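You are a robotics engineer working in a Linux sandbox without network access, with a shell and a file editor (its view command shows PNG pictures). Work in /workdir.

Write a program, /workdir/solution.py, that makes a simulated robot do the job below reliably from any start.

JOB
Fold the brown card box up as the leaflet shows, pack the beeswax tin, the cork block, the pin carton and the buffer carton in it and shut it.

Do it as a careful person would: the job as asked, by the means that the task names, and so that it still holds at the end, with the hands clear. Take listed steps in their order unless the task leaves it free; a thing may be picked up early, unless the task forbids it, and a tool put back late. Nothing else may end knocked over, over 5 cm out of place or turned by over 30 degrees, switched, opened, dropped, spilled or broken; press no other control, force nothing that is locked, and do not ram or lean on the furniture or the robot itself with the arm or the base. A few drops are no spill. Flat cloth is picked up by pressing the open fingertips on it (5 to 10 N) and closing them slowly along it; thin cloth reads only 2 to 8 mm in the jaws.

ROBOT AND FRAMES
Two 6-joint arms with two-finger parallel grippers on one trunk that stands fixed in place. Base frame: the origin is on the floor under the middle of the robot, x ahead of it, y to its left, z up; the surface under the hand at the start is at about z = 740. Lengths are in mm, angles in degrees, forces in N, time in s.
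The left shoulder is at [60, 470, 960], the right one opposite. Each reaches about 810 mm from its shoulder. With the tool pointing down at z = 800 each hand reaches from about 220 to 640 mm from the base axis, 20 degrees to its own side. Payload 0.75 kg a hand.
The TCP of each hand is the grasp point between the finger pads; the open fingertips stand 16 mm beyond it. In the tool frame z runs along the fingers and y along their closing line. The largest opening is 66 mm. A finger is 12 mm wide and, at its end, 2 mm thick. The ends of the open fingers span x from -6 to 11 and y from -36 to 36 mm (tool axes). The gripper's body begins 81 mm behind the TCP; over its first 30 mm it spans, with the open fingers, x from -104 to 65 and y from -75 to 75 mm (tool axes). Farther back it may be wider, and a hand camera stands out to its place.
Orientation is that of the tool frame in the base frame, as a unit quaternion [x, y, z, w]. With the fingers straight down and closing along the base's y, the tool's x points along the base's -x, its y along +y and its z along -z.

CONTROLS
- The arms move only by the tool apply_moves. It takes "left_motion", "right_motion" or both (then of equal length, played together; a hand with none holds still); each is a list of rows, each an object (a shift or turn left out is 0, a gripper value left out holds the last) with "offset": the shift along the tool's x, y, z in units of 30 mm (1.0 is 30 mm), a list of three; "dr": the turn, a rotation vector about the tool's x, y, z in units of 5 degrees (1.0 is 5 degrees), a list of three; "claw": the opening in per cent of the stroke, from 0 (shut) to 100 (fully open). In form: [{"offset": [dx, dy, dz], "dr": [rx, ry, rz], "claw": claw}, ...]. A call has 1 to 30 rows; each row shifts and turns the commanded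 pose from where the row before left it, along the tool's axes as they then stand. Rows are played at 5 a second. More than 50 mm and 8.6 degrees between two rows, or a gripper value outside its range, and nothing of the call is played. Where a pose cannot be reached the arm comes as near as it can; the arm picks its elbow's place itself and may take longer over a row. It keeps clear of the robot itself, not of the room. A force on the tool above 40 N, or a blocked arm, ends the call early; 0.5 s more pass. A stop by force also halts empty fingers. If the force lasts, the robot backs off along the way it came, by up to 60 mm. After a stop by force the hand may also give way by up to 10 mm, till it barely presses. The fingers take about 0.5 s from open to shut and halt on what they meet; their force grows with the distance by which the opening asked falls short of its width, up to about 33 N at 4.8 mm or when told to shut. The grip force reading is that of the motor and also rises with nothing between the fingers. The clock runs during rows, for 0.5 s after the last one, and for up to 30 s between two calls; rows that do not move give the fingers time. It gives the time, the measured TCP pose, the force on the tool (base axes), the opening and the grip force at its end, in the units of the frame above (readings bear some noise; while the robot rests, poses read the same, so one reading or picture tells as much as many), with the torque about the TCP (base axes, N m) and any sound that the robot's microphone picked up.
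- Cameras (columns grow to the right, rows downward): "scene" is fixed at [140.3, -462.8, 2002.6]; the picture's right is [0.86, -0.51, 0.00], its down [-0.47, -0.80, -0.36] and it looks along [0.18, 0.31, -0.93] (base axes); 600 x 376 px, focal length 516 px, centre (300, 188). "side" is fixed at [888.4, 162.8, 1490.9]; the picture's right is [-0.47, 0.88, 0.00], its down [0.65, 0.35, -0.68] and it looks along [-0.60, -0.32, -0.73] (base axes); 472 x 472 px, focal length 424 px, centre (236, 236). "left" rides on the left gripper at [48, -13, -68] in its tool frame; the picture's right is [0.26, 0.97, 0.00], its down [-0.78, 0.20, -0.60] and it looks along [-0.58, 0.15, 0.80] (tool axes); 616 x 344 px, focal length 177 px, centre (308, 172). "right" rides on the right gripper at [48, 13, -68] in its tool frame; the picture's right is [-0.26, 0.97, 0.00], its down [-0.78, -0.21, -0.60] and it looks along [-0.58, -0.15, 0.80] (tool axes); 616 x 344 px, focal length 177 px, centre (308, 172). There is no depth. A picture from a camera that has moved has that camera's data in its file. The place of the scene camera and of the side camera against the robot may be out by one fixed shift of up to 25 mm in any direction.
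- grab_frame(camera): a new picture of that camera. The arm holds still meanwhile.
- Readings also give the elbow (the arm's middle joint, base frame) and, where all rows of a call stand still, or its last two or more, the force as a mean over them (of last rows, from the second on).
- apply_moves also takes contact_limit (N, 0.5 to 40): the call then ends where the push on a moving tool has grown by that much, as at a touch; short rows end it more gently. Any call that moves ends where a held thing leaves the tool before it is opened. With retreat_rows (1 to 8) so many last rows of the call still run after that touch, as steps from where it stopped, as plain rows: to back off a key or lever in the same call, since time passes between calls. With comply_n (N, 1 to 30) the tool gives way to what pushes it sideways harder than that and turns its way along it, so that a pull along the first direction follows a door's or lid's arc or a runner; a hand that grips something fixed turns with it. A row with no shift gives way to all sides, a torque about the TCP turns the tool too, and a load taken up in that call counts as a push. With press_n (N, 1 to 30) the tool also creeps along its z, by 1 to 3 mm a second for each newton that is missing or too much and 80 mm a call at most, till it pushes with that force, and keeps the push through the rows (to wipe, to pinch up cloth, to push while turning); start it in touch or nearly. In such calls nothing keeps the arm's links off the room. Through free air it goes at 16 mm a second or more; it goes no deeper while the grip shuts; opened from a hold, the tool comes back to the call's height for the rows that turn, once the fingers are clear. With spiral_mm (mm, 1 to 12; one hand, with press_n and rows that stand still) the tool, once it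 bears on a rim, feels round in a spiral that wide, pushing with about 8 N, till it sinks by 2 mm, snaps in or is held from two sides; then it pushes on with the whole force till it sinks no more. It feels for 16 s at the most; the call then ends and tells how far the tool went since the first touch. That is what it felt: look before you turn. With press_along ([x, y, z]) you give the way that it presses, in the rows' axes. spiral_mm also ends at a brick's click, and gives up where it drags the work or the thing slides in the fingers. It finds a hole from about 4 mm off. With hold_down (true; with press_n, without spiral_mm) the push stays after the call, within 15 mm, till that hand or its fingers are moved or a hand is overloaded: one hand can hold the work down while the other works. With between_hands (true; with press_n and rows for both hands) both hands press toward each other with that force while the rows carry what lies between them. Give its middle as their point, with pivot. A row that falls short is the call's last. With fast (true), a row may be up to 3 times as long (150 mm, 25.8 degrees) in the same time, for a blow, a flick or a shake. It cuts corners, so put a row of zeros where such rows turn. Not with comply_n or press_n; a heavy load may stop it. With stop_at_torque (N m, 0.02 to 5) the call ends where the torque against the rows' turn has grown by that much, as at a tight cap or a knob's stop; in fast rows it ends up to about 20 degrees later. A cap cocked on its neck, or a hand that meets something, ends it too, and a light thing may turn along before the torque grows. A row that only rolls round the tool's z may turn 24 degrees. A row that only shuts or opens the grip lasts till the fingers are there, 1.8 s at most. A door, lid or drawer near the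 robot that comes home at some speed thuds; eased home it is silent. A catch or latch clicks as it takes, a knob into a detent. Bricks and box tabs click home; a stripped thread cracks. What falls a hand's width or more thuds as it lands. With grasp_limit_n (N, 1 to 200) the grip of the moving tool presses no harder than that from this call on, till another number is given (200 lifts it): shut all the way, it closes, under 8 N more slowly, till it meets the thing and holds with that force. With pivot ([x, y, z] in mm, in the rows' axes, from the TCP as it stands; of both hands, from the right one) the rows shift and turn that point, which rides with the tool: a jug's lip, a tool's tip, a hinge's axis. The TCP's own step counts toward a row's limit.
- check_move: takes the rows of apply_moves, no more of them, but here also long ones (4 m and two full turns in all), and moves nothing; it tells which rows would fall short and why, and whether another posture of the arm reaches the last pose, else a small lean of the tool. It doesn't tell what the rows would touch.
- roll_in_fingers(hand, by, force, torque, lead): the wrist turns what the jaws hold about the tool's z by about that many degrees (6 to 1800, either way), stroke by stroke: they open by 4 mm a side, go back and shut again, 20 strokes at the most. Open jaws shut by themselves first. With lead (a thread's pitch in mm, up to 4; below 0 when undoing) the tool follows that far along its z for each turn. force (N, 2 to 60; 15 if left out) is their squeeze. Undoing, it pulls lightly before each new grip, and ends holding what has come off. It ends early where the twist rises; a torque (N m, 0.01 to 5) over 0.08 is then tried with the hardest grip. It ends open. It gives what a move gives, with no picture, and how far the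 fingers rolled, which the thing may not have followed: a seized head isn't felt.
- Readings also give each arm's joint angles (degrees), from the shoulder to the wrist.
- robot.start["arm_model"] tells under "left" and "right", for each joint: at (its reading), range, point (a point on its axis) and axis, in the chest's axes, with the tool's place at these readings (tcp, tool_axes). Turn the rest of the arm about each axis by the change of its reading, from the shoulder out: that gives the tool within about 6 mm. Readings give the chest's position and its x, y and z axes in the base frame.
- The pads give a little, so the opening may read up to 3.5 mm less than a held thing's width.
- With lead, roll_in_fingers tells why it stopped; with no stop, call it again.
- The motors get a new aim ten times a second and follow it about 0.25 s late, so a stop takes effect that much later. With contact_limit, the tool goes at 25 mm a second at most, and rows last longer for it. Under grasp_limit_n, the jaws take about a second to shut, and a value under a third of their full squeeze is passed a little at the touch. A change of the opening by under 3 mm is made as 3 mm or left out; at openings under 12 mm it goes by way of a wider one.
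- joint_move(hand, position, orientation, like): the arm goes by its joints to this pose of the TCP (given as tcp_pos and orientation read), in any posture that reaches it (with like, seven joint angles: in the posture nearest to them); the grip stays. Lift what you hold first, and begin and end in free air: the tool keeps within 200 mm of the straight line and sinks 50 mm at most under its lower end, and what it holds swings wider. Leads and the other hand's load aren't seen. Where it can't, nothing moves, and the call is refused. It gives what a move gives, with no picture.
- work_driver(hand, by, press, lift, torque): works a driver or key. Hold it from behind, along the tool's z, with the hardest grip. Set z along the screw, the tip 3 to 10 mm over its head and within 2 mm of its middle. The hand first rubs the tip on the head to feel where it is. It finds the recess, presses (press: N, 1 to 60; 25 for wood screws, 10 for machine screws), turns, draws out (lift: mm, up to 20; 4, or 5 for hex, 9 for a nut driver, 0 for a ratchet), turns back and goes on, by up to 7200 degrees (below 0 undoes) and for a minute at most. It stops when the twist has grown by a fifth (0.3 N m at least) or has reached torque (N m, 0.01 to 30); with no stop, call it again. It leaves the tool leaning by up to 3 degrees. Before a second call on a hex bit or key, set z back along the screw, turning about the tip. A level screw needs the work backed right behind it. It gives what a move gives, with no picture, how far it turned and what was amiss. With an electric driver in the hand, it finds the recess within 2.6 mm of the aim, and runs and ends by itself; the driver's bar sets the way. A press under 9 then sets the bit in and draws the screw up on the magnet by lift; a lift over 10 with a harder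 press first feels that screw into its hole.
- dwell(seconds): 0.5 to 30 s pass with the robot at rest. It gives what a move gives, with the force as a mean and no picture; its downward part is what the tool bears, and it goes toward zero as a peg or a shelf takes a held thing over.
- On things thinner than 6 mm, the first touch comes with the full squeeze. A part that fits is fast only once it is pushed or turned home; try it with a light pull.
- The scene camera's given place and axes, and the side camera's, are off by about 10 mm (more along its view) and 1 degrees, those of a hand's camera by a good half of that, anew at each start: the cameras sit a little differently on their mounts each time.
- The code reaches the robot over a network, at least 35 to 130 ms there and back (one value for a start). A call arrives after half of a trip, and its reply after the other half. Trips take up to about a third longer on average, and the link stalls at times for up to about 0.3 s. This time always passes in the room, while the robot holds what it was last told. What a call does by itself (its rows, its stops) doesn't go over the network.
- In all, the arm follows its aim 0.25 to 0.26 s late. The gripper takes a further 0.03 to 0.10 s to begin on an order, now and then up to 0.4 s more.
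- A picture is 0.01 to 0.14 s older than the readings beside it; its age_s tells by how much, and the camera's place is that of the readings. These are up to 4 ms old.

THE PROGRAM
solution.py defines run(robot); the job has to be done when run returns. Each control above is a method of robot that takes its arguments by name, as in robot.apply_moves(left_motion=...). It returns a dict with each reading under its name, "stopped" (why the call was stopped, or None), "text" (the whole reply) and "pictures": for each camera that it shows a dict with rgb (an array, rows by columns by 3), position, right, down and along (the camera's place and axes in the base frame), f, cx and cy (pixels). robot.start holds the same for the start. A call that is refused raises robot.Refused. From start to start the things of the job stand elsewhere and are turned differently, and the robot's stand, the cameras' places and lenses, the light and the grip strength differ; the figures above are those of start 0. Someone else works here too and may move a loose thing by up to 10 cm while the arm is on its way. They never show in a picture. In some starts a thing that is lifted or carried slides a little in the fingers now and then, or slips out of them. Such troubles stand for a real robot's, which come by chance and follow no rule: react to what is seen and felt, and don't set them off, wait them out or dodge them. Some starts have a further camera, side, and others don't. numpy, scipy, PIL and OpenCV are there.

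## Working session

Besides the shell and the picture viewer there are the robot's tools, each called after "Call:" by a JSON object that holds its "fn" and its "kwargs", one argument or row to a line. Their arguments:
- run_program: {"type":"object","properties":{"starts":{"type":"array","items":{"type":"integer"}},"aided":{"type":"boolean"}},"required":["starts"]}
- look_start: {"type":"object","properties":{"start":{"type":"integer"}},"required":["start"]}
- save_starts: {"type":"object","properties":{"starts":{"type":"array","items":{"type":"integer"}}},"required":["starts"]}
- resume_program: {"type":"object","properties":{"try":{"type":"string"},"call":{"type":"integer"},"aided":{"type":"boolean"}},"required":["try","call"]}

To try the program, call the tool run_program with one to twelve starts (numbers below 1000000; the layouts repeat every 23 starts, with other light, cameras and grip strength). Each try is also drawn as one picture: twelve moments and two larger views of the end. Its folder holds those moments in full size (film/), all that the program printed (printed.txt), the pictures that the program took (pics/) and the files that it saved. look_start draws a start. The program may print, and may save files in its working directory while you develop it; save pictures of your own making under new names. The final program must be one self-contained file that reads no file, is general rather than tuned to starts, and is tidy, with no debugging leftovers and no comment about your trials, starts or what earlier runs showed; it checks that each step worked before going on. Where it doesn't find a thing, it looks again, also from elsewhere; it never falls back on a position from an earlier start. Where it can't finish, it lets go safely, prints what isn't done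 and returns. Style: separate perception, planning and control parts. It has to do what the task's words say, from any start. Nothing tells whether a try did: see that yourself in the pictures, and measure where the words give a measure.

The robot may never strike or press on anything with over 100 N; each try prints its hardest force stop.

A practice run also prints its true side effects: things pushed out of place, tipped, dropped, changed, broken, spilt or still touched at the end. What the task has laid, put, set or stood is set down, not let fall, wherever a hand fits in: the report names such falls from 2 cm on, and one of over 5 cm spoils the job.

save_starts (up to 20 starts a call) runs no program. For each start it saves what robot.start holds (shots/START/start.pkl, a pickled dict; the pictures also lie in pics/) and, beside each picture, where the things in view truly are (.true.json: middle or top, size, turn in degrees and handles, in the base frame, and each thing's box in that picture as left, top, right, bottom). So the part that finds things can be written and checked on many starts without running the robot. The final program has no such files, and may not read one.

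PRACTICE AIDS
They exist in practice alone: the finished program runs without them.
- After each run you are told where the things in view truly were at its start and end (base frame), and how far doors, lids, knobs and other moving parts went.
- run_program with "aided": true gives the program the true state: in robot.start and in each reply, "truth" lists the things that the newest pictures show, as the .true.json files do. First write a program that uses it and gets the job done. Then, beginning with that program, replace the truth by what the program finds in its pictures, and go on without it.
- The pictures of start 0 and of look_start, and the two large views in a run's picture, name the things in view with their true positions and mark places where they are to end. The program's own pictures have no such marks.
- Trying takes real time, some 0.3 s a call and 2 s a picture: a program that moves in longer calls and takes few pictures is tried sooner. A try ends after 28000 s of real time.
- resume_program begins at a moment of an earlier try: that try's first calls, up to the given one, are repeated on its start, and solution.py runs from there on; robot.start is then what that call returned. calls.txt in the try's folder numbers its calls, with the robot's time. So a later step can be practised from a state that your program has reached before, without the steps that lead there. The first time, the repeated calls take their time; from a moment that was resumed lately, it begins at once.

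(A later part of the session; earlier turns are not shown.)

```bash
cd /workdir && cat src/p2_see.py
```

```text
from p1_model import *

# ----------------------------------------------------------------------------
# Perception: pictures
# ----------------------------------------------------------------------------

NEUTRAL = 0.25      # edge strength that speaks neither for nor against a fit
PIECE = 14.0        # pixels of an edge that are judged together
STEP, BAND, FLUTES = range(3)   # how an edge shows: sharp, as a crease in flat card, or as a cut across the flutes


def blur(image, sigma):
    return cv2.GaussianBlur(image, (0, 0), sigma)


def disc(radius):
    return cv2.getStructuringElement(cv2.MORPH_ELLIPSE, (2 * radius + 1, 2 * radius + 1))


def large_parts(mask, least):
    _, labels, stats, _ = cv2.connectedComponentsWithStats(mask.astype(np.uint8))
    return (stats[labels, cv2.CC_STAT_AREA] >= least) & (labels > 0)


class View:
    """A picture and the camera that took it."""

    def __init__(self, picture):
        self.rgb = np.asarray(picture["rgb"])
        self.position = np.array(picture["position"], float)
        axes = np.array([picture[key] for key in ("right", "down", "along")])
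        self.axes = Rotation.from_matrix(axes.T).as_matrix()
        self.f = picture["f"]
        self.centre = vec(picture["cx"], picture["cy"]) - 0.5
        self.size = np.array(self.rgb.shape[1::-1])
        self.planes = colour_planes(self.rgb)

    def moved(self, shift, rot, pivot):
        """The same picture from a camera that is turned about a pivot and shifted."""
        view = copy.copy(self)
        view.position = pivot + shift + rot @ (self.position - pivot)
        view.axes = rot @ self.axes
        return view

    def local(self, points):
        return (points - self.position) @ self.axes

    def pixels(self, local):
        return self.centre + self.f * local[..., :2] / np.maximum(local[..., 2:], 5)

    def project(self, points):
        return self.pixels(self.local(points))

    def from_above(self, centre, half, z, cell):
        """Points of a level rectangle, their colours, and where those show no robot."""
        xs, ys = (np.arange(c - h, c + h, cell) for c, h in zip(centre, half))
        points = np.stack(np.meshgrid(xs, ys, [z]), -1)[:, :, 0]
        pixels = self.project(points).astype(np.float32)
        colours = cv2.remap(self.rgb, pixels, None, cv2.INTER_LINEAR).astype(np.float32)
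        return points, colours, cv2.remap(self.planes[..., 3], pixels, None, cv2.INTER_LINEAR) > 0.5


def robot_mask(rgb):
    """The black and grey parts of the robot."""
    smooth = blur(rgb.astype(np.float32), 1.0)
    value = smooth.max(2) / np.percentile(smooth[..., 0], 90)
    grey = smooth[..., 2] > 0.78 * smooth[..., 0]
    dark = ((value < 0.24) | (grey & (value < 0.46))).astype(np.uint8)
    core = cv2.morphologyEx(dark, cv2.MORPH_OPEN, disc(3))
    robot = large_parts(core, 900).astype(np.uint8)
    for _ in range(4):
        robot = cv2.dilate(robot, disc(2)) & dark
    return cv2.dilate(robot, disc(2)) > 0


def colour_planes(rgb):
    """Lightness, a tint that is lower on card than on wood, warmth, and what is not robot."""
    red, green, blue = cv2.split(np.log(blur(rgb.astype(np.float32), 0.5) + 10))
    free = ~robot_mask(rgb)
    return np.dstack([(red + green + blue) / 3, red - 1.7 * green + 0.7 * blue, red - blue,
                      free.astype(np.float32)])


def finger_corner(rgb, near, toward):
    """The pixel of a dark fingertip that lies farthest in a direction."""
    u, v = np.round(near).astype(int) - 30
    patch = cv2.resize(rgb[v:v + 60, u:u + 60, 0], None, fx=4, fy=4, interpolation=cv2.INTER_CUBIC)
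    dark = patch <= np.percentile(patch, [5, 70]).mean()
    _, labels, stats, _ = cv2.connectedComponentsWithStats(dark.astype(np.uint8))
    pixels = np.argwhere(labels == 1 + stats[1:, cv2.CC_STAT_AREA].argmax())[:, ::-1]
    return (pixels[(pixels @ toward).argmax()] + 0.5) / 4 - 0.5 + [u, v]


def colour_masks(colours):
    """Where a picture of the table shows each colour, after the wood's usual one."""
    red, green, blue = cv2.split(np.log(blur(colours, 0.7) + 10))
    warmth, greenness = red - blue, green - red
    wooden = (warmth > 0.15) & (red > 4.4)
    wood = np.median(warmth[wooden]) if wooden.any() else 0.5
    masks = {"yellow": (green - blue > wood + 0.25) & (greenness > -0.25),
             "blue": (warmth < -0.35) & (blue - green > 0.1),
             "green": (greenness > 0.22) & (green - blue > 0.08)}
    masks["brown"] = (warmth > 0.55 * wood) & ~masks["yellow"]
    masks["white"] = (warmth < 0.5 * wood) & (green > np.percentile(green, 80) - 0.12)
    return masks


def obstacles(view):
    """Points on the rims of what stands on the table besides the card."""
    points, colours, free = view.from_above((470, -50), (270, 400), TABLE + BOARD / 2, 3.0)
    other = (~colour_masks(colours)["brown"] & free).astype(np.uint8)
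    other = large_parts(cv2.morphologyEx(other, cv2.MORPH_OPEN, disc(2)), 250).astype(np.uint8)
    return points[other > cv2.erode(other, disc(1))]


def item_guesses(view, item, centre, half):
    """Likely places and headings of an item, by its colour and shape; the best first."""
    cell = 2.0
    points, colours, free = view.from_above(centre, half, TABLE + BOARD + ITEM_HEIGHT, cell)
    masks = colour_masks(colours)
    coloured = (masks[item.colour] & free).astype(np.float32)
    around = np.where(free, coloured, 0.5 * (item.colour == "brown")).astype(np.float32)
    filling = (masks["white"] & free).astype(np.float32)
    grid = cell * np.stack(np.meshgrid(*2 * [np.arange(-25, 26)]), -1).reshape(-1, 2)
    headings, scores = np.arange(0, 10 if item.round else 180, 10), []

    def share(mask, region):
        return cv2.filter2D(mask, -1, (region / region.sum()).reshape(51, 51), borderType=cv2.BORDER_REPLICATE)

    for heading in headings:
        local = grid @ turn(EZ, heading)[:2, :2]
        top, near, far = (inside(item.outline + m * np.sign(item.outline) * (0.7 if item.round else 1), local)
                          for m in (0, 6, 13))
        if item.colour in ("blue", "green"):
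            label = inside(item.label, local)
            score = 0.8 * share(coloured, top & ~label) + 0.2 * share(filling, label)
        else:
            score = share(coloured, top)
        scores.append(score - share(around, far & ~near))
    best, heading = np.max(scores, 0), headings[np.argmax(scores, 0)]
    peaks = np.argwhere((best == cv2.dilate(best, disc(10))) & (best > 0.25))
    peaks = sorted(map(tuple, peaks), key=lambda p: -best[p])[:3]
    return [vec(*points[p][:2], heading[p]) for p in peaks]


# ----------------------------------------------------------------------------
# Perception: fitting the edges of a model to pictures
# ----------------------------------------------------------------------------

@dataclass
class Edges:
    """Pieces of the edges of a model, and how the unknowns move them."""
    points: np.ndarray
    along: np.ndarray
    kinds: np.ndarray
    weights: np.ndarray
    parts: np.ndarray
    motion: np.ndarray = None   # by piece, axis and unknown

    @classmethod
    def of_lines(cls, lines, view):
        """Cut lines (start, end, kind, weight, part) into pieces."""
        starts, ends, kinds, weights, parts = map(np.array, zip(*lines))
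        distance = np.linalg.norm((starts + ends) / 2 - view.position, axis=1)
        length = np.minimum(PIECE * distance / view.f, 25)
        counts = (np.linalg.norm(ends - starts, axis=1) / length).astype(int) + 1
        line = np.repeat(np.arange(len(lines)), counts)
        along = ((ends - starts) / counts[:, None])[line]
        steps = np.concatenate([np.arange(count) + 0.5 for count in counts])
        return cls(starts[line] + steps[:, None] * along, along, kinds[line], weights[line], parts[line])

    def take(self, chosen):
        return Edges(*(values[chosen] for values in vars(self).values()))


def swing(points, pivot, axis):
    """Motion of points for each degree of a turn."""
    return np.radians(np.cross(axis, points - pivot))


def slides(points, pivot):
    """Motion of points with a thing's x, y and heading."""
    return [np.tile(EX, (len(points), 1)), np.tile(EY, (len(points), 1)), swing(points, pivot, EZ)]


def inside(outline, points):
    """Which points lie in a convex outline."""
    sides = np.roll(outline, -1, 0) - outline
    offsets = points[:, None, :2] - outline
    turns = sides[:, 0] * offsets[..., 1] - sides[:, 1] * offsets[..., 0]
    return (turns > 0).all(1) | (turns < 0).all(1)


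def unhidden(edges, frames, view):
    """Which pieces no panel of the box hides."""
    seen = np.ones(len(edges.points), bool)
    for name, (rot, shift) in frames.items():
        local, eye = (edges.points - shift) @ rot, (view.position - shift) @ rot
        height, eye_height = local[:, 2] - CARD / 2, eye[2] - CARD / 2
        behind = (height * np.sign(eye_height) < -1.2) & (edges.parts != name)
        share = (height / (height - eye_height + 1e-9))[behind, None]
        seen[behind] &= ~inside(PANELS[name].outline, local[behind] + share * (eye - local[behind]))
    return seen


def box_edges(box, view):
    """Visible edges of the box, moved by its x, y and heading and by each crease."""
    frames = box.frames()
    eyes = {name: (view.position - shift) @ rot for name, (rot, shift) in frames.items()}
    lines = []

    def add(name, start, end, kind=STEP, weight=1.0):
        rot, shift = frames[name]
        lines.append((rot @ start + shift, rot @ end + shift, kind, weight, name))

    for name, start, end, outward in CUTS:
        sight = eyes[name] - np.append((start + end) / 2, 0)
        face = CARD * view.f * (sight[:2] @ outward) / (sight @ sight)      # pixels that the cut is wide
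        if face > 0.8 and abs(outward[1]) > 0.6:
            add(name, np.append(start, CARD / 2), np.append(end, CARD / 2), FLUTES, min(face, 2.5))
        for z, in_view in ((CARD, eyes[name][2] > CARD), (0, eyes[name][2] < 0)):
            if in_view or face > 0:
                add(name, np.append(start, z), np.append(end, z))
    for name, (start, end) in CREASES.items():
        panel, angle = PANELS[name], box.angles[name]
        corner = CARD / 2 * (EZ + np.tan(np.radians(min(angle, 110) / 2)) * panel.out)
        side = 1 if min(eyes[name][2], eyes[panel.parent][2]) > CARD else -0.7
        add(name, start + side * corner, end + side * corner, BAND if angle < 15 else STEP)
    edges = Edges.of_lines(lines, view)
    motion = slides(edges.points, box.origin)
    for name in CREASES:
        (rot, shift), panel = frames[name], PANELS[name]
        carried = np.isin(edges.parts, beyond(name)) - float(box.root in beyond(name))
        motion.append(carried[:, None] * swing(edges.points, rot @ panel.hinge + shift, rot @ panel.axis))
    return replace(edges, motion=np.stack(motion, -1)).take(unhidden(edges, frames, view))


def item_edges(name, place, box, view):
    """Visible edges of an item, moved by its x, y, heading and the height of its top."""
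    item, rot, top = ITEMS[name], turn(EZ, place[2]), place[[0, 1, 3]]
    lines = []
    for outline in (item.outline, item.label):
        corners = np.insert(outline, 2, 0, axis=1) @ rot.T + top if outline is not None else []
        for start, end in zip(corners, np.roll(corners, -1, 0)):
            lines.append((start, end, STEP, 1.0, name))
            if outline is item.outline and (view.position - start) @ np.cross(end - start, EZ) > 0:
                lines.append((start - ITEM_HEIGHT * EZ, end - ITEM_HEIGHT * EZ, STEP, 1.0, name))
    edges = Edges.of_lines(lines, view)
    motion = slides(edges.points, top) + [np.tile(EZ, (len(edges.points), 1))]
    return replace(edges, motion=np.stack(motion, -1)).take(unhidden(edges, box.frames(), view))


def smooth(profiles, sigma, order=0):
    return gaussian_filter1d(profiles, sigma, axis=1, order=order, mode="nearest")


def step_strength(light, tint, warmth):
    """How much of a sharp edge there is along each profile (0 to 1)."""
    trust = np.clip(np.exp(light) / 130, 0, 1)
    slope = np.sqrt(np.gradient(light, axis=1) ** 2 + (6 * trust * smooth(tint, 1.3, 1)) ** 2
                    + (0.7 * trust * smooth(warmth, 0.8, 1)) ** 2)
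    around = smooth(slope, 4)
    peak = np.maximum(slope - 0.85 * around, 0)
    return peak / (peak + 0.008 + 0.35 * around)


def band_strength(light, tint, widths):
    """How much of a soft dark band of a given width there is along each profile."""
    depth = np.zeros_like(light)
    sigmas = vec(1.2, 2.0, 3.2)
    nearest = np.abs(np.log(sigmas / widths[:, None])).argmin(1)
    for i, sigma in enumerate(sigmas):
        level = smooth((light - 1.5 * tint)[nearest == i], 0.6 * sigma)
        away = int(2.2 * sigma + 0.5)
        sides = np.roll(level, away, 1) - level, np.roll(level, -away, 1) - level
        depth[nearest == i] = np.maximum(np.minimum(*sides) + 0.3 * np.maximum(*sides), 0)
    return depth ** 2 / (depth ** 2 + 0.045 ** 2)


def flute_strength(strips):
    """How much of a narrow dashed line there is across each strip of lightness."""
    ripple = np.abs(np.diff(strips, axis=1)).mean(1)
    peak = np.maximum(ripple - smooth(ripple, 4), 0)
    return peak ** 2 / (peak ** 2 + 0.035 ** 2)


def crowding(pixels, normals, length, fluted):
    """How many pieces like it lie on each piece in the picture, itself included."""
    offsets = pixels[None] - pixels[:, None]
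    across = np.einsum("nka,na->nk", offsets, normals)
    along = np.sqrt(np.maximum((offsets ** 2).sum(2) - across ** 2, 0))
    overlap = np.exp(-across ** 2 / 3) * np.clip(1 - 2 * along / (length + length.T), 0, 1)
    return (overlap * (np.abs(normals @ normals.T) > 0.95) * (fluted == fluted[:, None])).sum(1).clip(1)


def profiles(view, edges, reach):
    """For each piece in view: part, weight, motion across itself, and what lies across it."""
    pixels = view.project(edges.points)
    chosen = ((pixels > -reach / 2) & (pixels < view.size + reach / 2)).all(1)
    chosen &= view.local(edges.points)[:, 2] > 25
    chosen[0] = True
    edges, pixels = edges.take(chosen), pixels[chosen]
    local = view.local(edges.points)
    piece = view.project(edges.points + edges.along / 2) - view.project(edges.points - edges.along / 2)
    length = np.linalg.norm(piece, axis=1, keepdims=True) + 1e-9
    normals = piece[:, ::-1] * [1, -1] / length
    moved = view.pixels(local + 0.01 * edges.motion.transpose(2, 0, 1) @ view.axes)
    flow = 100 * np.einsum("kna,na->nk", moved - pixels, normals)

    stretch = np.linspace(-0.44, 0.44, 9)[:, None] * (piece / length * np.clip(length, 7, 2 * PIECE))[:, None]
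    across = np.arange(-reach - 8, reach + 9)[:, None] * normals[:, None]
    grid = (pixels[:, None, None] + stretch[:, :, None] + across[:, None]).astype(np.float32)
    strips = cv2.remap(view.planes, grid.reshape(-1, grid.shape[2], 2), None, cv2.INTER_LINEAR)
    strips = strips.reshape(*grid.shape[:3], 4)
    light, tint, warmth, free = np.moveaxis(strips.mean(1), -1, 0)
    bands = band_strength(light, tint, 1.5 * view.f / np.maximum(local[:, 2], 25))
    strength = np.choose(edges.kinds[:, None], [step_strength(light, tint, warmth), bands, flute_strength(strips[..., 0])])
    seen = smooth(free, 1.0) > 0.99
    weights = edges.weights * np.minimum(length[:, 0] / PIECE, 1.3) / crowding(pixels, normals, length, edges.kinds == FLUTES)
    return edges.parts, weights, flow, (strength * seen)[:, 8:-8], seen[:, 8:-8]


class Match:
    """The edges of a model laid over pictures, with what these show across each piece."""

    def __init__(self, scenes, reach):
        self.scenes, self.reach = scenes, reach
        self.parts, self.weights, self.flow, self.strength, self.seen = map(
            np.concatenate, zip(*(profiles(view, edges, reach) for view, edges in scenes)))
        self.gain = (maximum_filter1d(self.strength, 2, axis=1) - NEUTRAL) * self.seen

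    def read(self, table, offsets):
        columns = np.clip(offsets + self.reach + 0.5, 0, 2 * self.reach).astype(np.int32)
        return table.ravel()[columns + np.arange(len(table)) * table.shape[1]]

    def pull(self, sigma):
        """For each place on a profile: where the edge near it lies, and how sure that is."""
        peaks = self.strength ** 3
        mass = smooth(peaks, sigma) + 1e-9
        places = smooth(peaks * np.arange(-self.reach, self.reach + 1), sigma) / mass
        return places, mass / (mass + 0.06 / sigma)

    def search(self, start, sigmas, tries, rng):
        """Values of the unknowns, in units of their doubt, that fit best; the best first."""
        _, spans, ways = np.linalg.svd(self.flow * np.sqrt(self.weights)[:, None], full_matrices=False)
        ways = ways[:max(3, np.count_nonzero(spans > 1))].T
        flow, prior = self.flow @ ways, start @ ways
        pairs = (flow[:, :, None] * flow[:, None]).reshape(len(flow), -1)
        steps = 1.2 * rng.standard_normal((tries, len(prior))) - prior
        steps[0] = 0
        for sigma in sigmas:
            places, certainty = self.pull(sigma)
            for _ in range(3):
                offsets = steps @ flow.T
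                weights = self.read(certainty, offsets) * self.weights / (sigma ** 2 + 1)
                known = (weights @ pairs).reshape(-1, len(prior), len(prior)) + np.eye(len(prior))
                wanted = (weights * self.read(places, offsets)) @ flow - prior
                steps = np.linalg.solve(known, wanted[..., None])[..., 0]
            worth = self.read(self.gain, steps @ flow.T) @ self.weights - 0.5 * ((steps + prior) ** 2).sum(1)
            steps = steps[np.argsort(-worth)[:max(len(steps) // 2, 1)]]
        best = steps[:1]
        for step in steps:
            if len(best) < 4 and np.abs((best - step) @ flow.T).max(1).min() > 5:
                best = np.vstack([best, step])
        return (best + prior) @ ways.T

    def worth(self):
        return self.gain[:, self.reach] @ self.weights

    def known(self):
        """Information that the pictures give about the unknowns."""
        weights = self.pull(1.0)[1][:, self.reach] * self.weights / 4
        return self.flow.T @ (self.flow * weights[:, None])

    def support(self, parts=None):
        """Mean edge strength on some parts, and the number of their pieces in view."""
        weights = self.weights * self.seen[:, self.reach]
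        if parts is not None:
            weights = weights * np.isin(self.parts, parts)
        return weights @ self.gain[:, self.reach] / (weights.sum() + 1e-6) + NEUTRAL, weights.sum()


# ----------------------------------------------------------------------------
# Perception: one estimate of the cameras, the arms' true angles and the things
# ----------------------------------------------------------------------------

JOINT_DOUBT = vec(1.0, 0.6, 0.6, 2.5, 1.8, 2.5)
HAND_MOUNT_DOUBT = vec(4, 4, 8, 0.5, 0.5, 0.5)
SCENE_MOUNT_DOUBT = vec(15, 15, 25, 1, 1, 1)
SLACK_DOUBT = vec(0.9, 0.9, 0.9, 0.3, 0.3, 0.3)     # of a hand's pose, anew in each picture
FINGER_CORNER = vec(7.6, 33.8, 0.3)                 # of an open finger, from between the tips


class Belief:
    """Named groups of unknowns: their expected values, and the covariance of all."""

    def __init__(self, sizes, root):
        ends = np.cumsum(list(sizes.values()))
        self.slots = {name: np.arange(end - size, end) for (name, size), end in zip(sizes.items(), ends)}
        self.mean, self.cov, self.root = np.zeros(ends[-1]), 1e-4 * np.eye(ends[-1]), root

    def __getitem__(self, name):
        return self.mean[self.slots[name]]

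    def shifted(self, step=0.0):
        other = copy.copy(self)
        other.mean, other.cov = self.mean + step, self.cov.copy()
        return other

    def set(self, name, mean, doubt):
        slots = self.slots[name]
        self.cov[slots] = self.cov[:, slots] = 0
        self.mean[slots], self.cov[slots, slots] = mean, np.square(doubt)

    def loosen(self, name, doubt):
        self.cov[self.slots[name], self.slots[name]] += np.square(doubt)

    def slopes(self, function):
        """Change of function(belief) with each unknown."""
        steps = 1e-3 * np.eye(len(self.mean))
        return 1e3 * (np.array([function(self.shifted(step)) for step in steps]) - function(self)).T

    def measure(self, function, seen, doubt):
        """Take in a measured value of function(belief), unless it is far from the expected one."""
        slopes, miss = self.slopes(function), seen - function(self)
        inverse = np.linalg.inv(slopes @ self.cov @ slopes.T + doubt ** 2 * np.eye(len(miss)))
        if miss @ inverse @ miss < 25:
            gain = self.cov @ slopes.T @ inverse
            self.mean, self.cov = self.mean + gain @ miss, self.cov - gain @ slopes @ self.cov

    @property
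    def latched(self):
        return self["wall top"][0] + self["inner wall"][0] > 160

    @property
    def box(self):
        x, y, heading = self["box"]
        return Box(vec(x, y, TABLE), heading, {name: self[name][0] for name in CREASES}, self.root)


def first_belief():
    cameras = {"scene mount": SCENE_MOUNT_DOUBT}
    for hand in HANDS:
        cameras.update({hand + " joints": JOINT_DOUBT, hand + " mount": HAND_MOUNT_DOUBT,
                        hand + " slack": SLACK_DOUBT})
    belief = Belief({**dict.fromkeys(cameras, 6), "box": 3, **dict.fromkeys(CREASES, 1),
                     **dict.fromkeys(ITEMS, 4)}, "base")
    for name, doubt in cameras.items():
        belief.set(name, 0, doubt)
    return belief


class Shot:
    """A picture, with the joint angles at which a hand's camera took it."""

    def __init__(self, camera, picture, chain=None, q=None):
        self.camera, self.given, self.chain, self.q = camera, View(picture), chain, q
        self.read = chain.forward(q) if chain else None
        self.slopes = None

    def mounted(self, belief):
        view, mount = self.given, belief[self.camera + " mount"]
        return view.moved(view.axes @ mount[:3], spin(view.axes @ np.radians(mount[3:])), view.position)

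    def view(self, belief):
        """The picture with the camera where it is believed to have been."""
        if not self.chain:
            return self.mounted(belief)
        tip, rot, _ = self.chain.forward(self.q + np.radians(belief[self.camera + " joints"]))
        slack = belief[self.camera + " slack"]
        return self.mounted(belief).moved(tip - self.read[0] + slack[:3],
                                          spin(np.radians(slack[3:])) @ rot @ self.read[1].T, self.read[0])

    def scene(self, belief, things):
        """The view, and the edges of the things with their motion against it for all unknowns."""
        view, box, found = self.view(belief), belief.box, []
        if self.slopes is None:
            self.slopes = belief.slopes(
                lambda b: (lambda v: np.r_[v.position, rotvec_of(v.axes @ view.axes.T)])(self.view(b)))
        for thing in things:
            edges = box_edges(box, view) if thing == "box" else item_edges(thing, belief[thing], box, view)
            names = ["box", *CREASES] if thing == "box" else [thing]
            motion = -self.slopes[:3] - np.cross(self.slopes[3:].T, (edges.points - view.position)[:, None]).swapaxes(1, 2)
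            motion[..., np.concatenate([belief.slots[name] for name in names])] = edges.motion
            found.append(vars(replace(edges, motion=motion)).values())
        return view, Edges(*map(np.concatenate, zip(*found)))

    def finger_corners(self, belief):
        tip, rot, _ = self.read
        corners = FINGER_CORNER * [(1, -SIGN[self.camera], 1), (1, SIGN[self.camera], 1)]
        return self.mounted(belief).project(tip + corners @ rot.T).ravel()

    def find_finger_corners(self, belief):
        ways = np.array([(1, -1), (-0.2, -1)]) * [SIGN[self.camera], 1]
        expected = self.finger_corners(belief).reshape(2, 2)
        return np.concatenate([finger_corner(self.given.rgb, near, way) for near, way in zip(expected, ways)])


@dataclass
class Fit:
    belief: Belief
    worth: float
    match: Match


def fit_edges(prior, shots, things, tries=400, reach=60):
    """The belief that is left when the edges of the things are fitted to the shots."""
    prior, rng = prior.shifted(), np.random.default_rng(0)
    for hand in HANDS:
        prior.set(hand + " slack", 0, SLACK_DOUBT)
    root = np.linalg.cholesky(prior.cov + 1e-6 * np.eye(len(prior.mean)))

    def match_at(units, reach):
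        scenes = [shot.scene(prior.shifted(root @ units), things) for shot in shots]
        return Match([(view, replace(edges, motion=edges.motion @ root)) for view, edges in scenes], reach)

    fits, none = [], np.zeros(len(root))
    for units in match_at(none, reach).search(none, (7, 4.5, 3, 2, 1.2), tries, rng):
        for near, sigmas in ((16, (3, 2, 1.2)), (8, (1.5, 1.0))):
            units = match_at(units, near).search(units, sigmas, 1, rng)[0]
        match = match_at(units, 4)
        fits.append(Fit(prior.shifted(root @ units), match.worth() - 0.5 * units @ units, match))
    best = max(fits, key=lambda fit: fit.worth)
    best.belief.cov = root @ np.linalg.solve(best.match.known() + np.eye(len(root)), root.T)
    return best


def best_fit(priors, shots, things, **options):
    return max((fit_edges(prior, shots, things, **options) for prior in priors), key=lambda fit: fit.worth)


def find_box(belief, shots, centre, half):
    """Look for the box, folded as believed, anywhere in a range of x, y and heading."""
    ranked, rng = [], np.random.default_rng(0)
    steps = vec(50, 50, 12)
    for place in itertools.product(*(c + s * np.arange(-(h // s), h // s + 1) for c, h, s in zip(centre, half, steps))):
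        guess = belief.shifted()
        guess.mean[guess.slots["box"]] = place
        root = np.eye(len(guess.mean))[:, guess.slots["box"]] * steps / 2

        def match_at(units, reach):
            scenes = [shot.scene(guess.shifted(root @ units), ["box"]) for shot in shots]
            return Match([(view, replace(edges, motion=edges.motion @ root)) for view, edges in scenes], reach)

        units = match_at(np.zeros(3), 30).search(np.zeros(3), (4, 2.5, 1.5), 60, rng)[0]
        guess.set("box", place + units * steps / 2, (6, 6, 2))
        ranked.append((match_at(np.zeros(3), 4).worth(), guess))
    ranked.sort(key=lambda entry: -entry[0])
    return best_fit([guess for _, guess in ranked[:6]], shots, ["box"], tries=100)


def find_item(belief, shots, name, centre, half):
    """Look for an item anywhere in a range of x and y. Gives None if nothing is like it."""
    priors = []
    for shot in shots:
        for place in item_guesses(shot.view(belief), ITEMS[name], centre, half):
            priors.append(belief.shifted())
            priors[-1].set(name, [*place, TABLE + BOARD + ITEM_HEIGHT], (3, 3, 0.1 if ITEMS[name].round else 6, 2))
    return fit_edges(priors[0], shots, [name], tries=100, reach=24) if priors else None
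```

```bash
cd /workdir && cat dv.py L LL S vf.py col.py; sed -n 330,350p ex.py; sed -n 470,540p ex.py
```

```text
"""development harness: logs every call"""
import sys,pickle,os,inspect,glob,traceback,time
sys.path.insert(0,'/workdir/src')
from p8_job import *
np.set_printoptions(precision=1,suppress=True,linewidth=200)
SHORT={'left side':'LS','right side':'RS','left front ear':'LFE','right front ear':'RFE','left back ear':'LBE','right back ear':'RBE','front wall':'FW','wall top':'WT','inner wall':'IW','back wall':'BW','lid':'LID','flap':'FLAP','left wing':'LW','right wing':'RW'}
TN={n:'brown card box '+n.replace(' wing',' lid wing').replace('flap','lid flap') for n in CREASES}
_log=open('log.txt','w')
def log(*a):
    _log.write(' '.join(str(x) for x in a)+'\n'); _log.flush()
def f(v,n=0): return '('+','.join('%.*f'%(n,x) for x in v).replace('-0,','0,')+')'
def trueplace(T):
    b=T.get('brown card box')
    if not b: return None
    if b['tilt']>20 and TN['back wall'] in T:
        t=T[TN['back wall']]; y=-unit(vec(*t['axis'][:2],0)); x=np.cross(y,EZ); return vec(*(vec(*t['pivot'][:2])-61.5*x[:2]),np.degrees(np.arctan2(x[1],x[0])))
    return vec(*b['centre'][:2],wrap(b['yaw']+90,180))
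class Spy:
    def __init__(s,robot,n0=0):
        s.r=robot; s.start=dict(robot.start); s.Refused=robot.Refused; s.n=n0; s.T={}; s.job=None; s.old={}; s.npic=0
        if 'arm_model' not in s.start: s.start['arm_model']=pickle.load(open('/workdir/shots/0/start.pkl','rb'))['arm_model']
        s.upd(s.start)
    def upd(s,r): s.T.update({t['name']:t for t in r.get('truth',[])})
    def state(s):
        new={}; b=s.T.get('brown card box')
        if b: new['box']='%.0f,%.0f,%.0f'%tuple(trueplace(s.T))+('/t%g'%b['tilt'] if b['tilt'] else '')
        for k,v in SHORT.items():
            if TN[k] in s.T: new[v]=round(s.T[TN[k]]['now'])
        for k in ITEMS:
            if k in s.T: t=s.T[k]; new[k.split()[0]]='%g,%g,%g/y%g'%(*t['centre'],t['yaw'])+('/t%g'%t['tilt'] if t['tilt'] else '')
        ch={k:v for k,v in new.items() if (abs(s.old.get(k,0)-v)>1 if isinstance(v,int) else s.old.get(k)!=v)}
        s.old.update(ch); return ' '.join('%s=%s'%kv for kv in ch.items())
    def __getattr__(s,name):
        fn=getattr(s.r,name)
        def call(**kw):
            fr=[x for x in inspect.stack(0) if re.search('p[4-8]_',x.filename)]; tag='%s:%d'%(fr[0].function[:9],fr[0].lineno) if fr else ''
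            try: r=fn(**kw)
            except s.Refused as e: log('REFUSED',tag,str(e)[:150]); raise
            s.n+=1; s.upd(r); o='#%d %s'%(s.n,tag)
            open('text.txt','a').write('#%d %s\n'%(s.n,r['text']))
            if name=='grab_frame': o+=' pic '+kw['camera']
            else:
                pl=s.job.eyes.place; B=turn(EZ,-pl[2]); c=vec(pl[0],pl[1],740)
                for h in HANDS:
                    if h+'_motion' in kw or kw.get('hand')==h:
                        a=copy.copy(s.job.rig[h]); a.read(r)
                        o+=' %s%s e%s P%s%s'%(h[0].upper(),f(B@(a.tip-c),1),f(B@(a.tip-a.goal.tip),1),f(B@a.push),'' if a.gap>64.5 or a.gap<.5 else ' w%.1f'%a.gap)
                o+=' '+' '.join(l for l in r['text'].split('\n') if l and not l.startswith(('left_','right_','left joints','right joints','time','chest','stops so','stopped')))[:200]
            log(o,'|',s.state(),(r['stopped'] or '')[:160])
            return r
        return call
def develop(robot,resume=None,upto=None,extra=None):
    """resume=(run folder prefix, call number)"""
    spy=Spy(robot,resume[1] if resume else 0); job=Job(spy); spy.job=job; snaps={}; first=0; fits=[]
    if resume:
        first,arms,eyes,rest,T=pickle.loads(pickle.load(open(glob.glob('/workdir/runs/%s*/snap.pkl'%resume[0])[0],'rb'))[resume[1]])
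        job.rig.arms=arms; vars(job.eyes).update(eyes); vars(job).update(rest); spy.T={**T,**spy.T}; job.rig.take(robot.start)
    accept=Lookout.accept; shot=Rig.shot; shots=[]
    def shot2(self,camera):
        x=shot(self,camera); g=x.given; shots.append(dict(n=spy.n,cam=camera,q=x.q,T=dict(spy.T),pic=dict(rgb=g.rgb,position=g.position,right=g.axes[:,0],down=g.axes[:,1],along=g.axes[:,2],f=g.f,cx=g.centre[0]+.5,cy=g.centre[1]+.5))); return x
    def accept2(self,fit):
        accept(self,fit); b=self.belief; tp=trueplace(spy.T)
        log('  '+{'glance':'gl','survey':'FIT'}.get(sys._getframe(1).f_code.co_name,'fit')+' %.0f %.2f %.0f'%(fit.worth,*fit.match.support()),b.root,f(b['box']),'' if tp is None else 'off'+f(b['box']-tp,1),' '.join('%s=%.0f(%+.0f)'%(v,b[k][0],b[k][0]-spy.T.get(TN[k],{}).get('now',0)) for k,v in SHORT.items() if abs(b[k][0])>4 or abs(spy.T.get(TN[k],{}).get('now',0))>4),
            ' '.join('%s%s'%(k.split()[0],f(b[k]-np.r_[spy.T[k]['centre'][:2],b[k][2]-wrap(b[k][2]-spy.T[k]['yaw'],180),spy.T[k]['centre'][2]+9],1)) for k in ITEMS if k in fit.match.parts and k in spy.T))
        fits.append((spy.n,b))
    import p8_job; p8_job.print=lambda *a:log('  PRINT',*[str(x)[:150] for x in a])
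    Lookout.accept=accept2; Rig.shot=shot2; t0=time.time()
    try:
        for i,step in enumerate(job.steps()):
            if i<first: continue
            snaps[spy.n]=pickle.dumps((i,job.rig.arms,{k:v for k,v in vars(job.eyes).items() if k!='rig'},{k:v for k,v in vars(job).items() if k not in('rig','eyes') and not isinstance(v,Worker)},spy.T))
            log('==',i,step.name,'@',spy.n,'t=%.0f real=%.0f'%(job.rig.reading['time'],time.time()-t0),f(job.site) if i==1 else '')
            if upto is not None and i>=upto: break
            job.attempt(step)
        else: log('== DONE @',spy.n)
        if extra: extra(job)
    except Failed as e: log('== FAILED',e)
    except Exception: log('== CRASH',traceback.format_exc())
    finally: pickle.dump(snaps,open('snap.pkl','wb')); pickle.dump((shots,fits),open('shots.pkl','wb'))
#!/bin/bash
# usage: L [run prefix] [from step] [to step]
d=$(ls -d /workdir/runs/${1:-}* | tail -1); awk -v a=${2:-0} -v b=${3:-99} '/^== [0-9]/{k=$2} k>=a&&k<=b' $d/log.txt | grep -v " pic [a-z]* | *$\|hover:.*| *$"
#!/bin/bash
./L $1 $2 $3 | grep -v "^  gl\|approach:\|hold_down:45" | cut -c1-${4:-170}
#!/bin/bash
# summary of all starts of a run
for d in /workdir/runs/$1*; do echo "##### $(basename $d)"; grep -h "${2:-^==\|FIT\|REFUSED\|PRINT\|reach}" $d/log.txt | cut -c1-${3:-220}; done
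# vf.py RUN callnumber_of_fit [scale] [things]: draw the fit accepted at that call on the last pictures
from pv import *
S,F=load(sys.argv[1]); ims=[]; sc=float(sys.argv[3]) if len(sys.argv)>3 else 1
for n in map(int,sys.argv[2].split(',')):
    b=[b for k,b in F if k<=n][-1]; ns=[k for k in (n-1,n) if k in S]; shots=[sh(S[k]) for k in ns]
    things=['box']+[k for k in ITEMS if b[k][3]>0]
    m=matchof(b,shots,things); ims+=draw(m,'#%d'%n,sc)
    print(n,' '.join('%s %.2f/%.0f;'%(p,*m.support([p])) for p in sorted(set(m.parts))))
mont(ims,2)
import sys; sys.path.insert(0,'/workdir/src')
from p1_model import *
NAMES={'LS':'left side','RS':'right side','LFE':'left front ear','RFE':'right front ear','LBE':'left back ear','RBE':'right back ear','FW':'front wall','WT':'wall top','IW':'inner wall','BW':'back wall','LID':'lid','FLAP':'flap','LW':'left wing','RW':'right wing'}
BACK={v:k for k,v in NAMES.items()}
def tool(lx,ly,close):
    z=unit([np.tan(np.radians(lx)),np.tan(np.radians(ly)),-1]); y=unit(np.array(close,float)-z*(z@close))
    return np.column_stack([np.cross(y,z),y,z])
def boxpts(x,y,h,st=4):
    ax=[np.linspace(a,b,int(abs(b-a)/st)+2) for a,b in(x,y,h)]; G=np.stack(np.meshgrid(*ax,indexing='ij'),-1)
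    m=np.zeros(G.shape[:3],bool); m[[0,-1]]=m[:,[0,-1]]=True; m[:,:,[0,-1]]=True
    return G[m]*[1,1,-1]
def grip(gap):
    P={}
    for n,s in(('f+',1),('f-',-1)):
        o=[]
        for h in np.arange(0,87,2.):
            w=min(5.5+.287*h,25); o.append(boxpts((-w,w),(gap/2+.07*h,gap/2+2+.42*h),(h,h),2))
        o=np.vstack(o); w=np.minimum(5.5-.287*o[:,2],25)
        o=o[(abs(abs(o[:,0])-w)<1e-6)|(abs(o[:,1]-gap/2+.07*o[:,2])<1e-6)|(abs(o[:,1]-gap/2-2+.42*o[:,2])<1e-6)]
        P[n]=np.unique(o,axis=0)*[1,s,1]
    P['body']=boxpts((-37,37),(-77,77),(87,120)); P['cam']=boxpts((40,65),(-25,25),(86,110)); P['d405']=boxpts((-105,-60),(-22,22),(103,155)); P['wrist']=boxpts((-60,37),(-35,35),(120,230))
    return P
def pdist(p,outline):
    o=outline; a=o; b=np.roll(o,-1,0); d=b-a
    t=np.clip(np.einsum('nij,ij->ni',p[:,None,:2]-a,d)/(d*d).sum(1),0,1); e=np.linalg.norm(p[:,None,:2]-a-t[...,None]*d,axis=2).min(1)
    r=p[:,None,:2]-a; cr=d[:,0]*r[...,1]-d[:,1]*r[...,0]; ins=(cr>0).all(1)|(cr<0).all(1)
    dz=abs(p[:,2]-1.5)-1.5
    return np.where(ins,dz,np.hypot(e,np.maximum(dz,0)))
def cloud(tip,R,gap,finger=None):
    tip=np.array(tip,float)
    if finger is not None: tip=tip-np.sign(R[:,1]@finger)*gap/2*R[:,1]
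    return {n:p@R.T+tip for n,p in grip(gap).items()}
def check(C,ang={},xb=330,lim=15,pose=None,other=None):
    F=panel_frames({NAMES[k]:v for k,v in ang.items()}); out=[]
    for n,p in C.items():
        q=p if pose is None else (p-pose[1])@pose[0]
        for k,pan in PANELS.items():
            R,t=F[k]; d=pdist((q-t)@R,pan.outline).min()
            if d<lim: out.append('%s/%s %.0f'%(n,BACK.get(k,k),d))
        dx=p[:,0]-(180-xb); dz=np.maximum(46-p[:,2],p[:,2]-110); d=np.where((dx<0)&(dz<0),np.maximum(dx,dz),np.hypot(np.maximum(dx,0),np.maximum(dz,0))).min()
        if d<lim+10: out.append('%s/PLAT %.0f'%(n,d))
        if p[:,2].min()<lim and n[0]!='f': out.append('%s/TABLE %.0f'%(n,p[:,2].min()))
    if other:
        from scipy.spatial import cKDTree
        T=cKDTree(np.vstack(list(other.values())))
        for n,p in C.items():
            d=T.query(p)[0].min()
            if d<lim+15: out.append('%s/HAND %.0f'%(n,d))
    return ', '.join(out)
import pickle
from p3_control import Chain
from scipy.spatial import cKDTree
_m=pickle.load(open('/workdir/shots/0/start.pkl','rb'))
CH={h:Chain(_m['arm_model'][h],np.array(_m['chest position'])) for h in HANDS}
def ik(h,tip,R,box=(335,-60,0)):
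    B=turn(EZ,box[2]); q,m=CH[h].inverse(vec(box[0],box[1],740)+B@np.array(tip,float),B@R,CH[h].rest); q=np.degrees(q)
    return 'MISS%.0f'%m if m>1 else 'el%.0f w%.0f r%.0f'%(q[2],q[4],q[5])
def dist(A,B):
    T=cKDTree(np.vstack(list(B.values()))); return min((round(T.query(p)[0].min()),n) for n,p in A.items())
        a=48
        for c in (35,25,15,8,0):
            s.mv('lid%d'%c,step=8,swing=4,**{h:[at(t) for t in np.linspace(a,c,4)]}); a=c
        s.pic('side'); s.mv('press',**{h:at(0,F=-12*EZ)},rest=2); s.spy.dwell(seconds=10); s.pic('side')
        s.mv('ease',**{h:at(0,F=0*EZ)},rest=2); s.mv('ease',**{h:at(8,F=0*EZ)},rest=2);  s.mv('ease',**{h:at(25,F=0*EZ)},rest=2)
        s.pl('up',within=9,**{h:s.rig[h].goal.moved(60*EZ)}); s.spy.dwell(seconds=10)
    def shut3(s,h,Y=10,holds=()):
        sg=SIGN[h]; o=OTHER[h]; s.loc(); P=vec(61.5,sg*Y,1.5); u=lambda t:vec(cosd(t),0,sind(t)); b0=s.spy.ang('BW')
        Rh=tool(37,0,EY); b=s.rig[o]; T=vec(5,-sg*106.5,24); oh=lambda gap,up=0:s.g(T+up*vec(-.3,0,1),Rh,gap)
        s.pl('far',within=9,**{o:oh(30,80)}); s.pl('over',**{o:oh(30,45)}); s.mv('down',step=15,**{o:oh(30)}); s.mv('grip',rest=3,**{o:oh(0)}); s.loc()
        def at(t,out=0,F=None):
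            H=P+43.2*u(min(t,90))+114*u(t); l=np.interp(t,[50,65,80,100,162,168,176],[18,33,48,54,54,40,20]); R=tool(l,0,EY)
            if F is None: F=np.interp(t,[b0,55,78,120,150],[0,1,5,5,4])*u(np.interp(t,[55,78,115,160],[-150,-116,-98,-95]))
            k=np.clip((t-158)/6,0,1); p=H+(1-k)*(20*R[:,2]-11.3*R[:,0])+k*(-20*u(t)+1.5*u(t-90)-5.5*R[:,0])
            return s.g(p+out*EX,R,0,F)
        s.pl('far',within=9,**{h:[s.rig[h].goal.moved(30*EZ),at(b0,10).moved(85*EZ)]})
        s.pl('down',within=6,**{h:[at(b0,14).moved(60*EZ),at(b0,14)]})
        s.mv('raise',step=12,**{h:[at(t) for t in np.linspace(b0,80,8)]}); s.mv('raise',step=12,**{h:[at(t) for t in np.linspace(80,112,8)]}); s.pic('side')
        s.mv('open',rest=2,**{o:oh(24)}); s.pl('leave',within=9,**{o:[oh(24).moved(s.B@vec(-28,0,36)),oh(24).moved(s.B@vec(-30,-sg*110,50))]})
        a=112
        for c in (130,145,155,162,168,174,180):
        s.pl('wall',within=2,**{o:[w(-85,90).moved(s.B@(-sg*100*EY)),w(-85,70),w(-80)]}); s.pic('side',o)
        s.mv('bend',step=4,**{o:w(-64,F=2)}); s.mv('bend',step=4,**{o:w(-50,F=4),h:on(25,d,N=5)}); s.pic('side')
        s.mv('land',step=4,**{o:w(-50,F=4),h:on(18,d,N=9)}); s.mv('land',step=4,**{o:w(-48,F=5),h:on(14,d,N=15)});  s.pic('side')
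        s.mv('push',step=4,**{o:w(-46,F=8),h:on(10,d,N=15)}); s.pic('side')
        s.mv('ease',step=8,**{o:[w(-56),w(-80,60),w(-85,100)]})
        s.mv('press',step=5,**{h:on(0,d,N=18)},rest=2); s.pic('side')
        s.mv('up',**{h:[on(0,d,N=0),on(0,d,N=0).moved(70*EZ)]}); s.spy.dwell(seconds=30); s.pic('side')
    def shut8(s,h,Y=35,Yv=55,g0=22):
        sg=SIGN[h]; o=OTHER[h]; s.loc(); P=vec(61.5,sg*Y,1.5); u=lambda t:vec(cosd(t),0,sind(t)); b0=s.spy.ang('BW'); b=s.rig[o]; a=s.rig[h]
        def at(t,out=0):
            H=P+43.2*u(min(t,90))+114*u(t); R=tool(np.interp(t,[50,65,80,100],[18,33,48,54]),0,EY)
            F=np.interp(t,[b0,55,78,120,150],[0,1,4,4,2.5])*u(np.interp(t,[55,78,115,160],[-150,-116,-98,-95]))
            return s.g(H+20*R[:,2]-11.3*R[:,0]+out*EX,R,0,F)
        s.pl('down',within=6,**{h:[at(b0,24).moved(60*EZ),at(b0,16)]})
        s.mv('raise',step=12,**{h:[at(t) for t in np.linspace(b0,80,8)]}); s.mv('raise',step=12,**{h:[at(t) for t in np.linspace(80,116,8)]})
        g=b.goal; s.mv('open',rest=2,**{o:replace(g,gap=24)}); g=b.goal
        s.pl('leave',within=9,**{o:[g.moved(s.B@vec(-28,0,36)),g.moved(s.B@vec(-50,-sg*120,50))]})
        s.mv('lid160',step=8,**{h:[at(t) for t in np.linspace(116,160,8)]}); s.pic('side'); s.loc()
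    def vee(s,o,g,Yv=15,off=0,F=(0,0,0),lat=34):
        so=SIGN[o]; u=lambda t:vec(cosd(t),0,sind(t)); A=vec(61.5,so*Yv,44.7)+58*u(180-g)+4*u(90-g)
        lean=-np.degrees(np.arccos((64.5-A[0])/66)); lean=np.interp(g,[0,22],[-18,-34]); R=tool(lean,0,so*EX); c=u(lean)
        R=turn(c,-so*lat)@R
        return s.g(A+33*c+off*u(90+lean),R,66,F)
    def wall(s,h,X,z=55,F=0,Yw=-15):
        sg=SIGN[h]; R=turn(EX,-sg*22)@tool(16,0,EY); return s.g(vec(X,sg*Yw,z)+5.5*R[:,0],R,0,(F,0,0))
    def shut9(s,h):
        sg=SIGN[h]; o=OTHER[h]; a=s.rig[h]; s.spy.finger={o:EX}
        s.pl('vee',within=2,**{o:s.rig[o].glide(s.vee(o,22,130,70))+[s.vee(o,22,30,40),s.vee(o,22,15,6)]}); s.mv('vee',step=4,**{o:s.vee(o,22,F=(0,0,-1))}); s.pic('side')
        g=replace(a.goal,force=np.zeros(3))
        s.mv('unhook',step=6,**{h:[g.moved(s.B@vec(0,0,22)),g.moved(s.B@vec(-55,0,30))]}); s.loc()
        s.pl('wall',within=2,**{h:[s.wall(h,-90,85),s.wall(h,-84)]}); s.pic('side',h)
        for X,F in((-68,1),(-58,3),(-48,4.5),(-44,5)): s.mv('bend',step=4,**{h:s.wall(h,X,F=F),o:s.vee(o,22,F=(-0.6*F,0,-1.5))})
        s.pic('side')
        for g in(16,11): s.mv('in',step=4,**{o:s.vee(o,g,F=(-4,0,-5))})
        s.pic('side')
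        s.mv('ease',step=6,**{h:[s.wall(h,-58),s.wall(h,-80,60)],o:s.vee(o,11,F=(0,0,-5))})
        s.mv('press',step=4,**{o:s.vee(o,0,F=(0,0,-12))},rest=2); s.pic('side')
        s.mv('up',step=8,**{o:[s.vee(o,0),s.vee(o,0,off=50)]}); s.spy.dwell(seconds=30); s.spy.dwell(seconds=30); s.pic('side')
    def prs(s,o,g,Y=12,off=0,F=(0,0,0),d=58):
        so=SIGN[o]; u=lambda t:vec(cosd(t),0,sind(t)); R=turn(EX,-so*42)@tool(-20,0,EY)
        return s.g(vec(61.5,so*Y,44.7)+d*u(180-g)+2.5*u(90-g)+off*EZ,R,0,F)
    def wall(s,h,X,z=55,F=0,Yw=6):
        sg=SIGN[h]; R=turn(EX,-sg*16)@tool(14,0,EY); return s.g(vec(X,sg*Yw,z)+5.5*R[:,0],R,0,(F,0,0))
    def shut10(s,h,g0=20):
        sg=SIGN[h]; o=OTHER[h]; a=s.rig[h]
        s.pl('prs',within=2,**{o:s.rig[o].glide(s.prs(o,g0,140,50))+[s.prs(o,g0,12,30),s.prs(o,g0,12,8)]}); s.mv('prs',step=4,**{o:s.prs(o,g0,F=(0,0,-2))})
        g=replace(a.goal,force=np.zeros(3))
        s.mv('unhook',step=6,**{h:[g.moved(s.B@vec(0,0,22)),g.moved(s.B@vec(-55,0,30))]}); s.loc()
        s.pl('wall',within=2,**{h:[s.wall(h,-85,95),s.wall(h,-82)]}); s.pic('side',h)
        for X,F in((-68,1),(-58,2),(-50,3.5)): s.mv('bend',step=4,**{h:s.wall(h,X,F=F),o:s.prs(o,g0,F=(-0.6*F,0,-2-F/2))})
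        s.pic('side')
        for g,F in((16,8),(11,12)): s.mv('in',step=4,**{o:s.prs(o,g,F=(-2,0,-F))})
        s.pic('side')
        s.mv('ease',step=6,**{h:[s.wall(h,-58),s.wall(h,-80,60)],o:s.prs(o,11,F=(0,0,-6))})
        s.mv('press',step=4,**{o:s.prs(o,0,F=(0,0,-14))},rest=2); s.pic('side')
        s.mv('up',step=8,**{o:[s.prs(o,0),s.prs(o,0,off=10)]}); s.spy.dwell(seconds=30); s.spy.dwell(seconds=30); s.pic('side')
```

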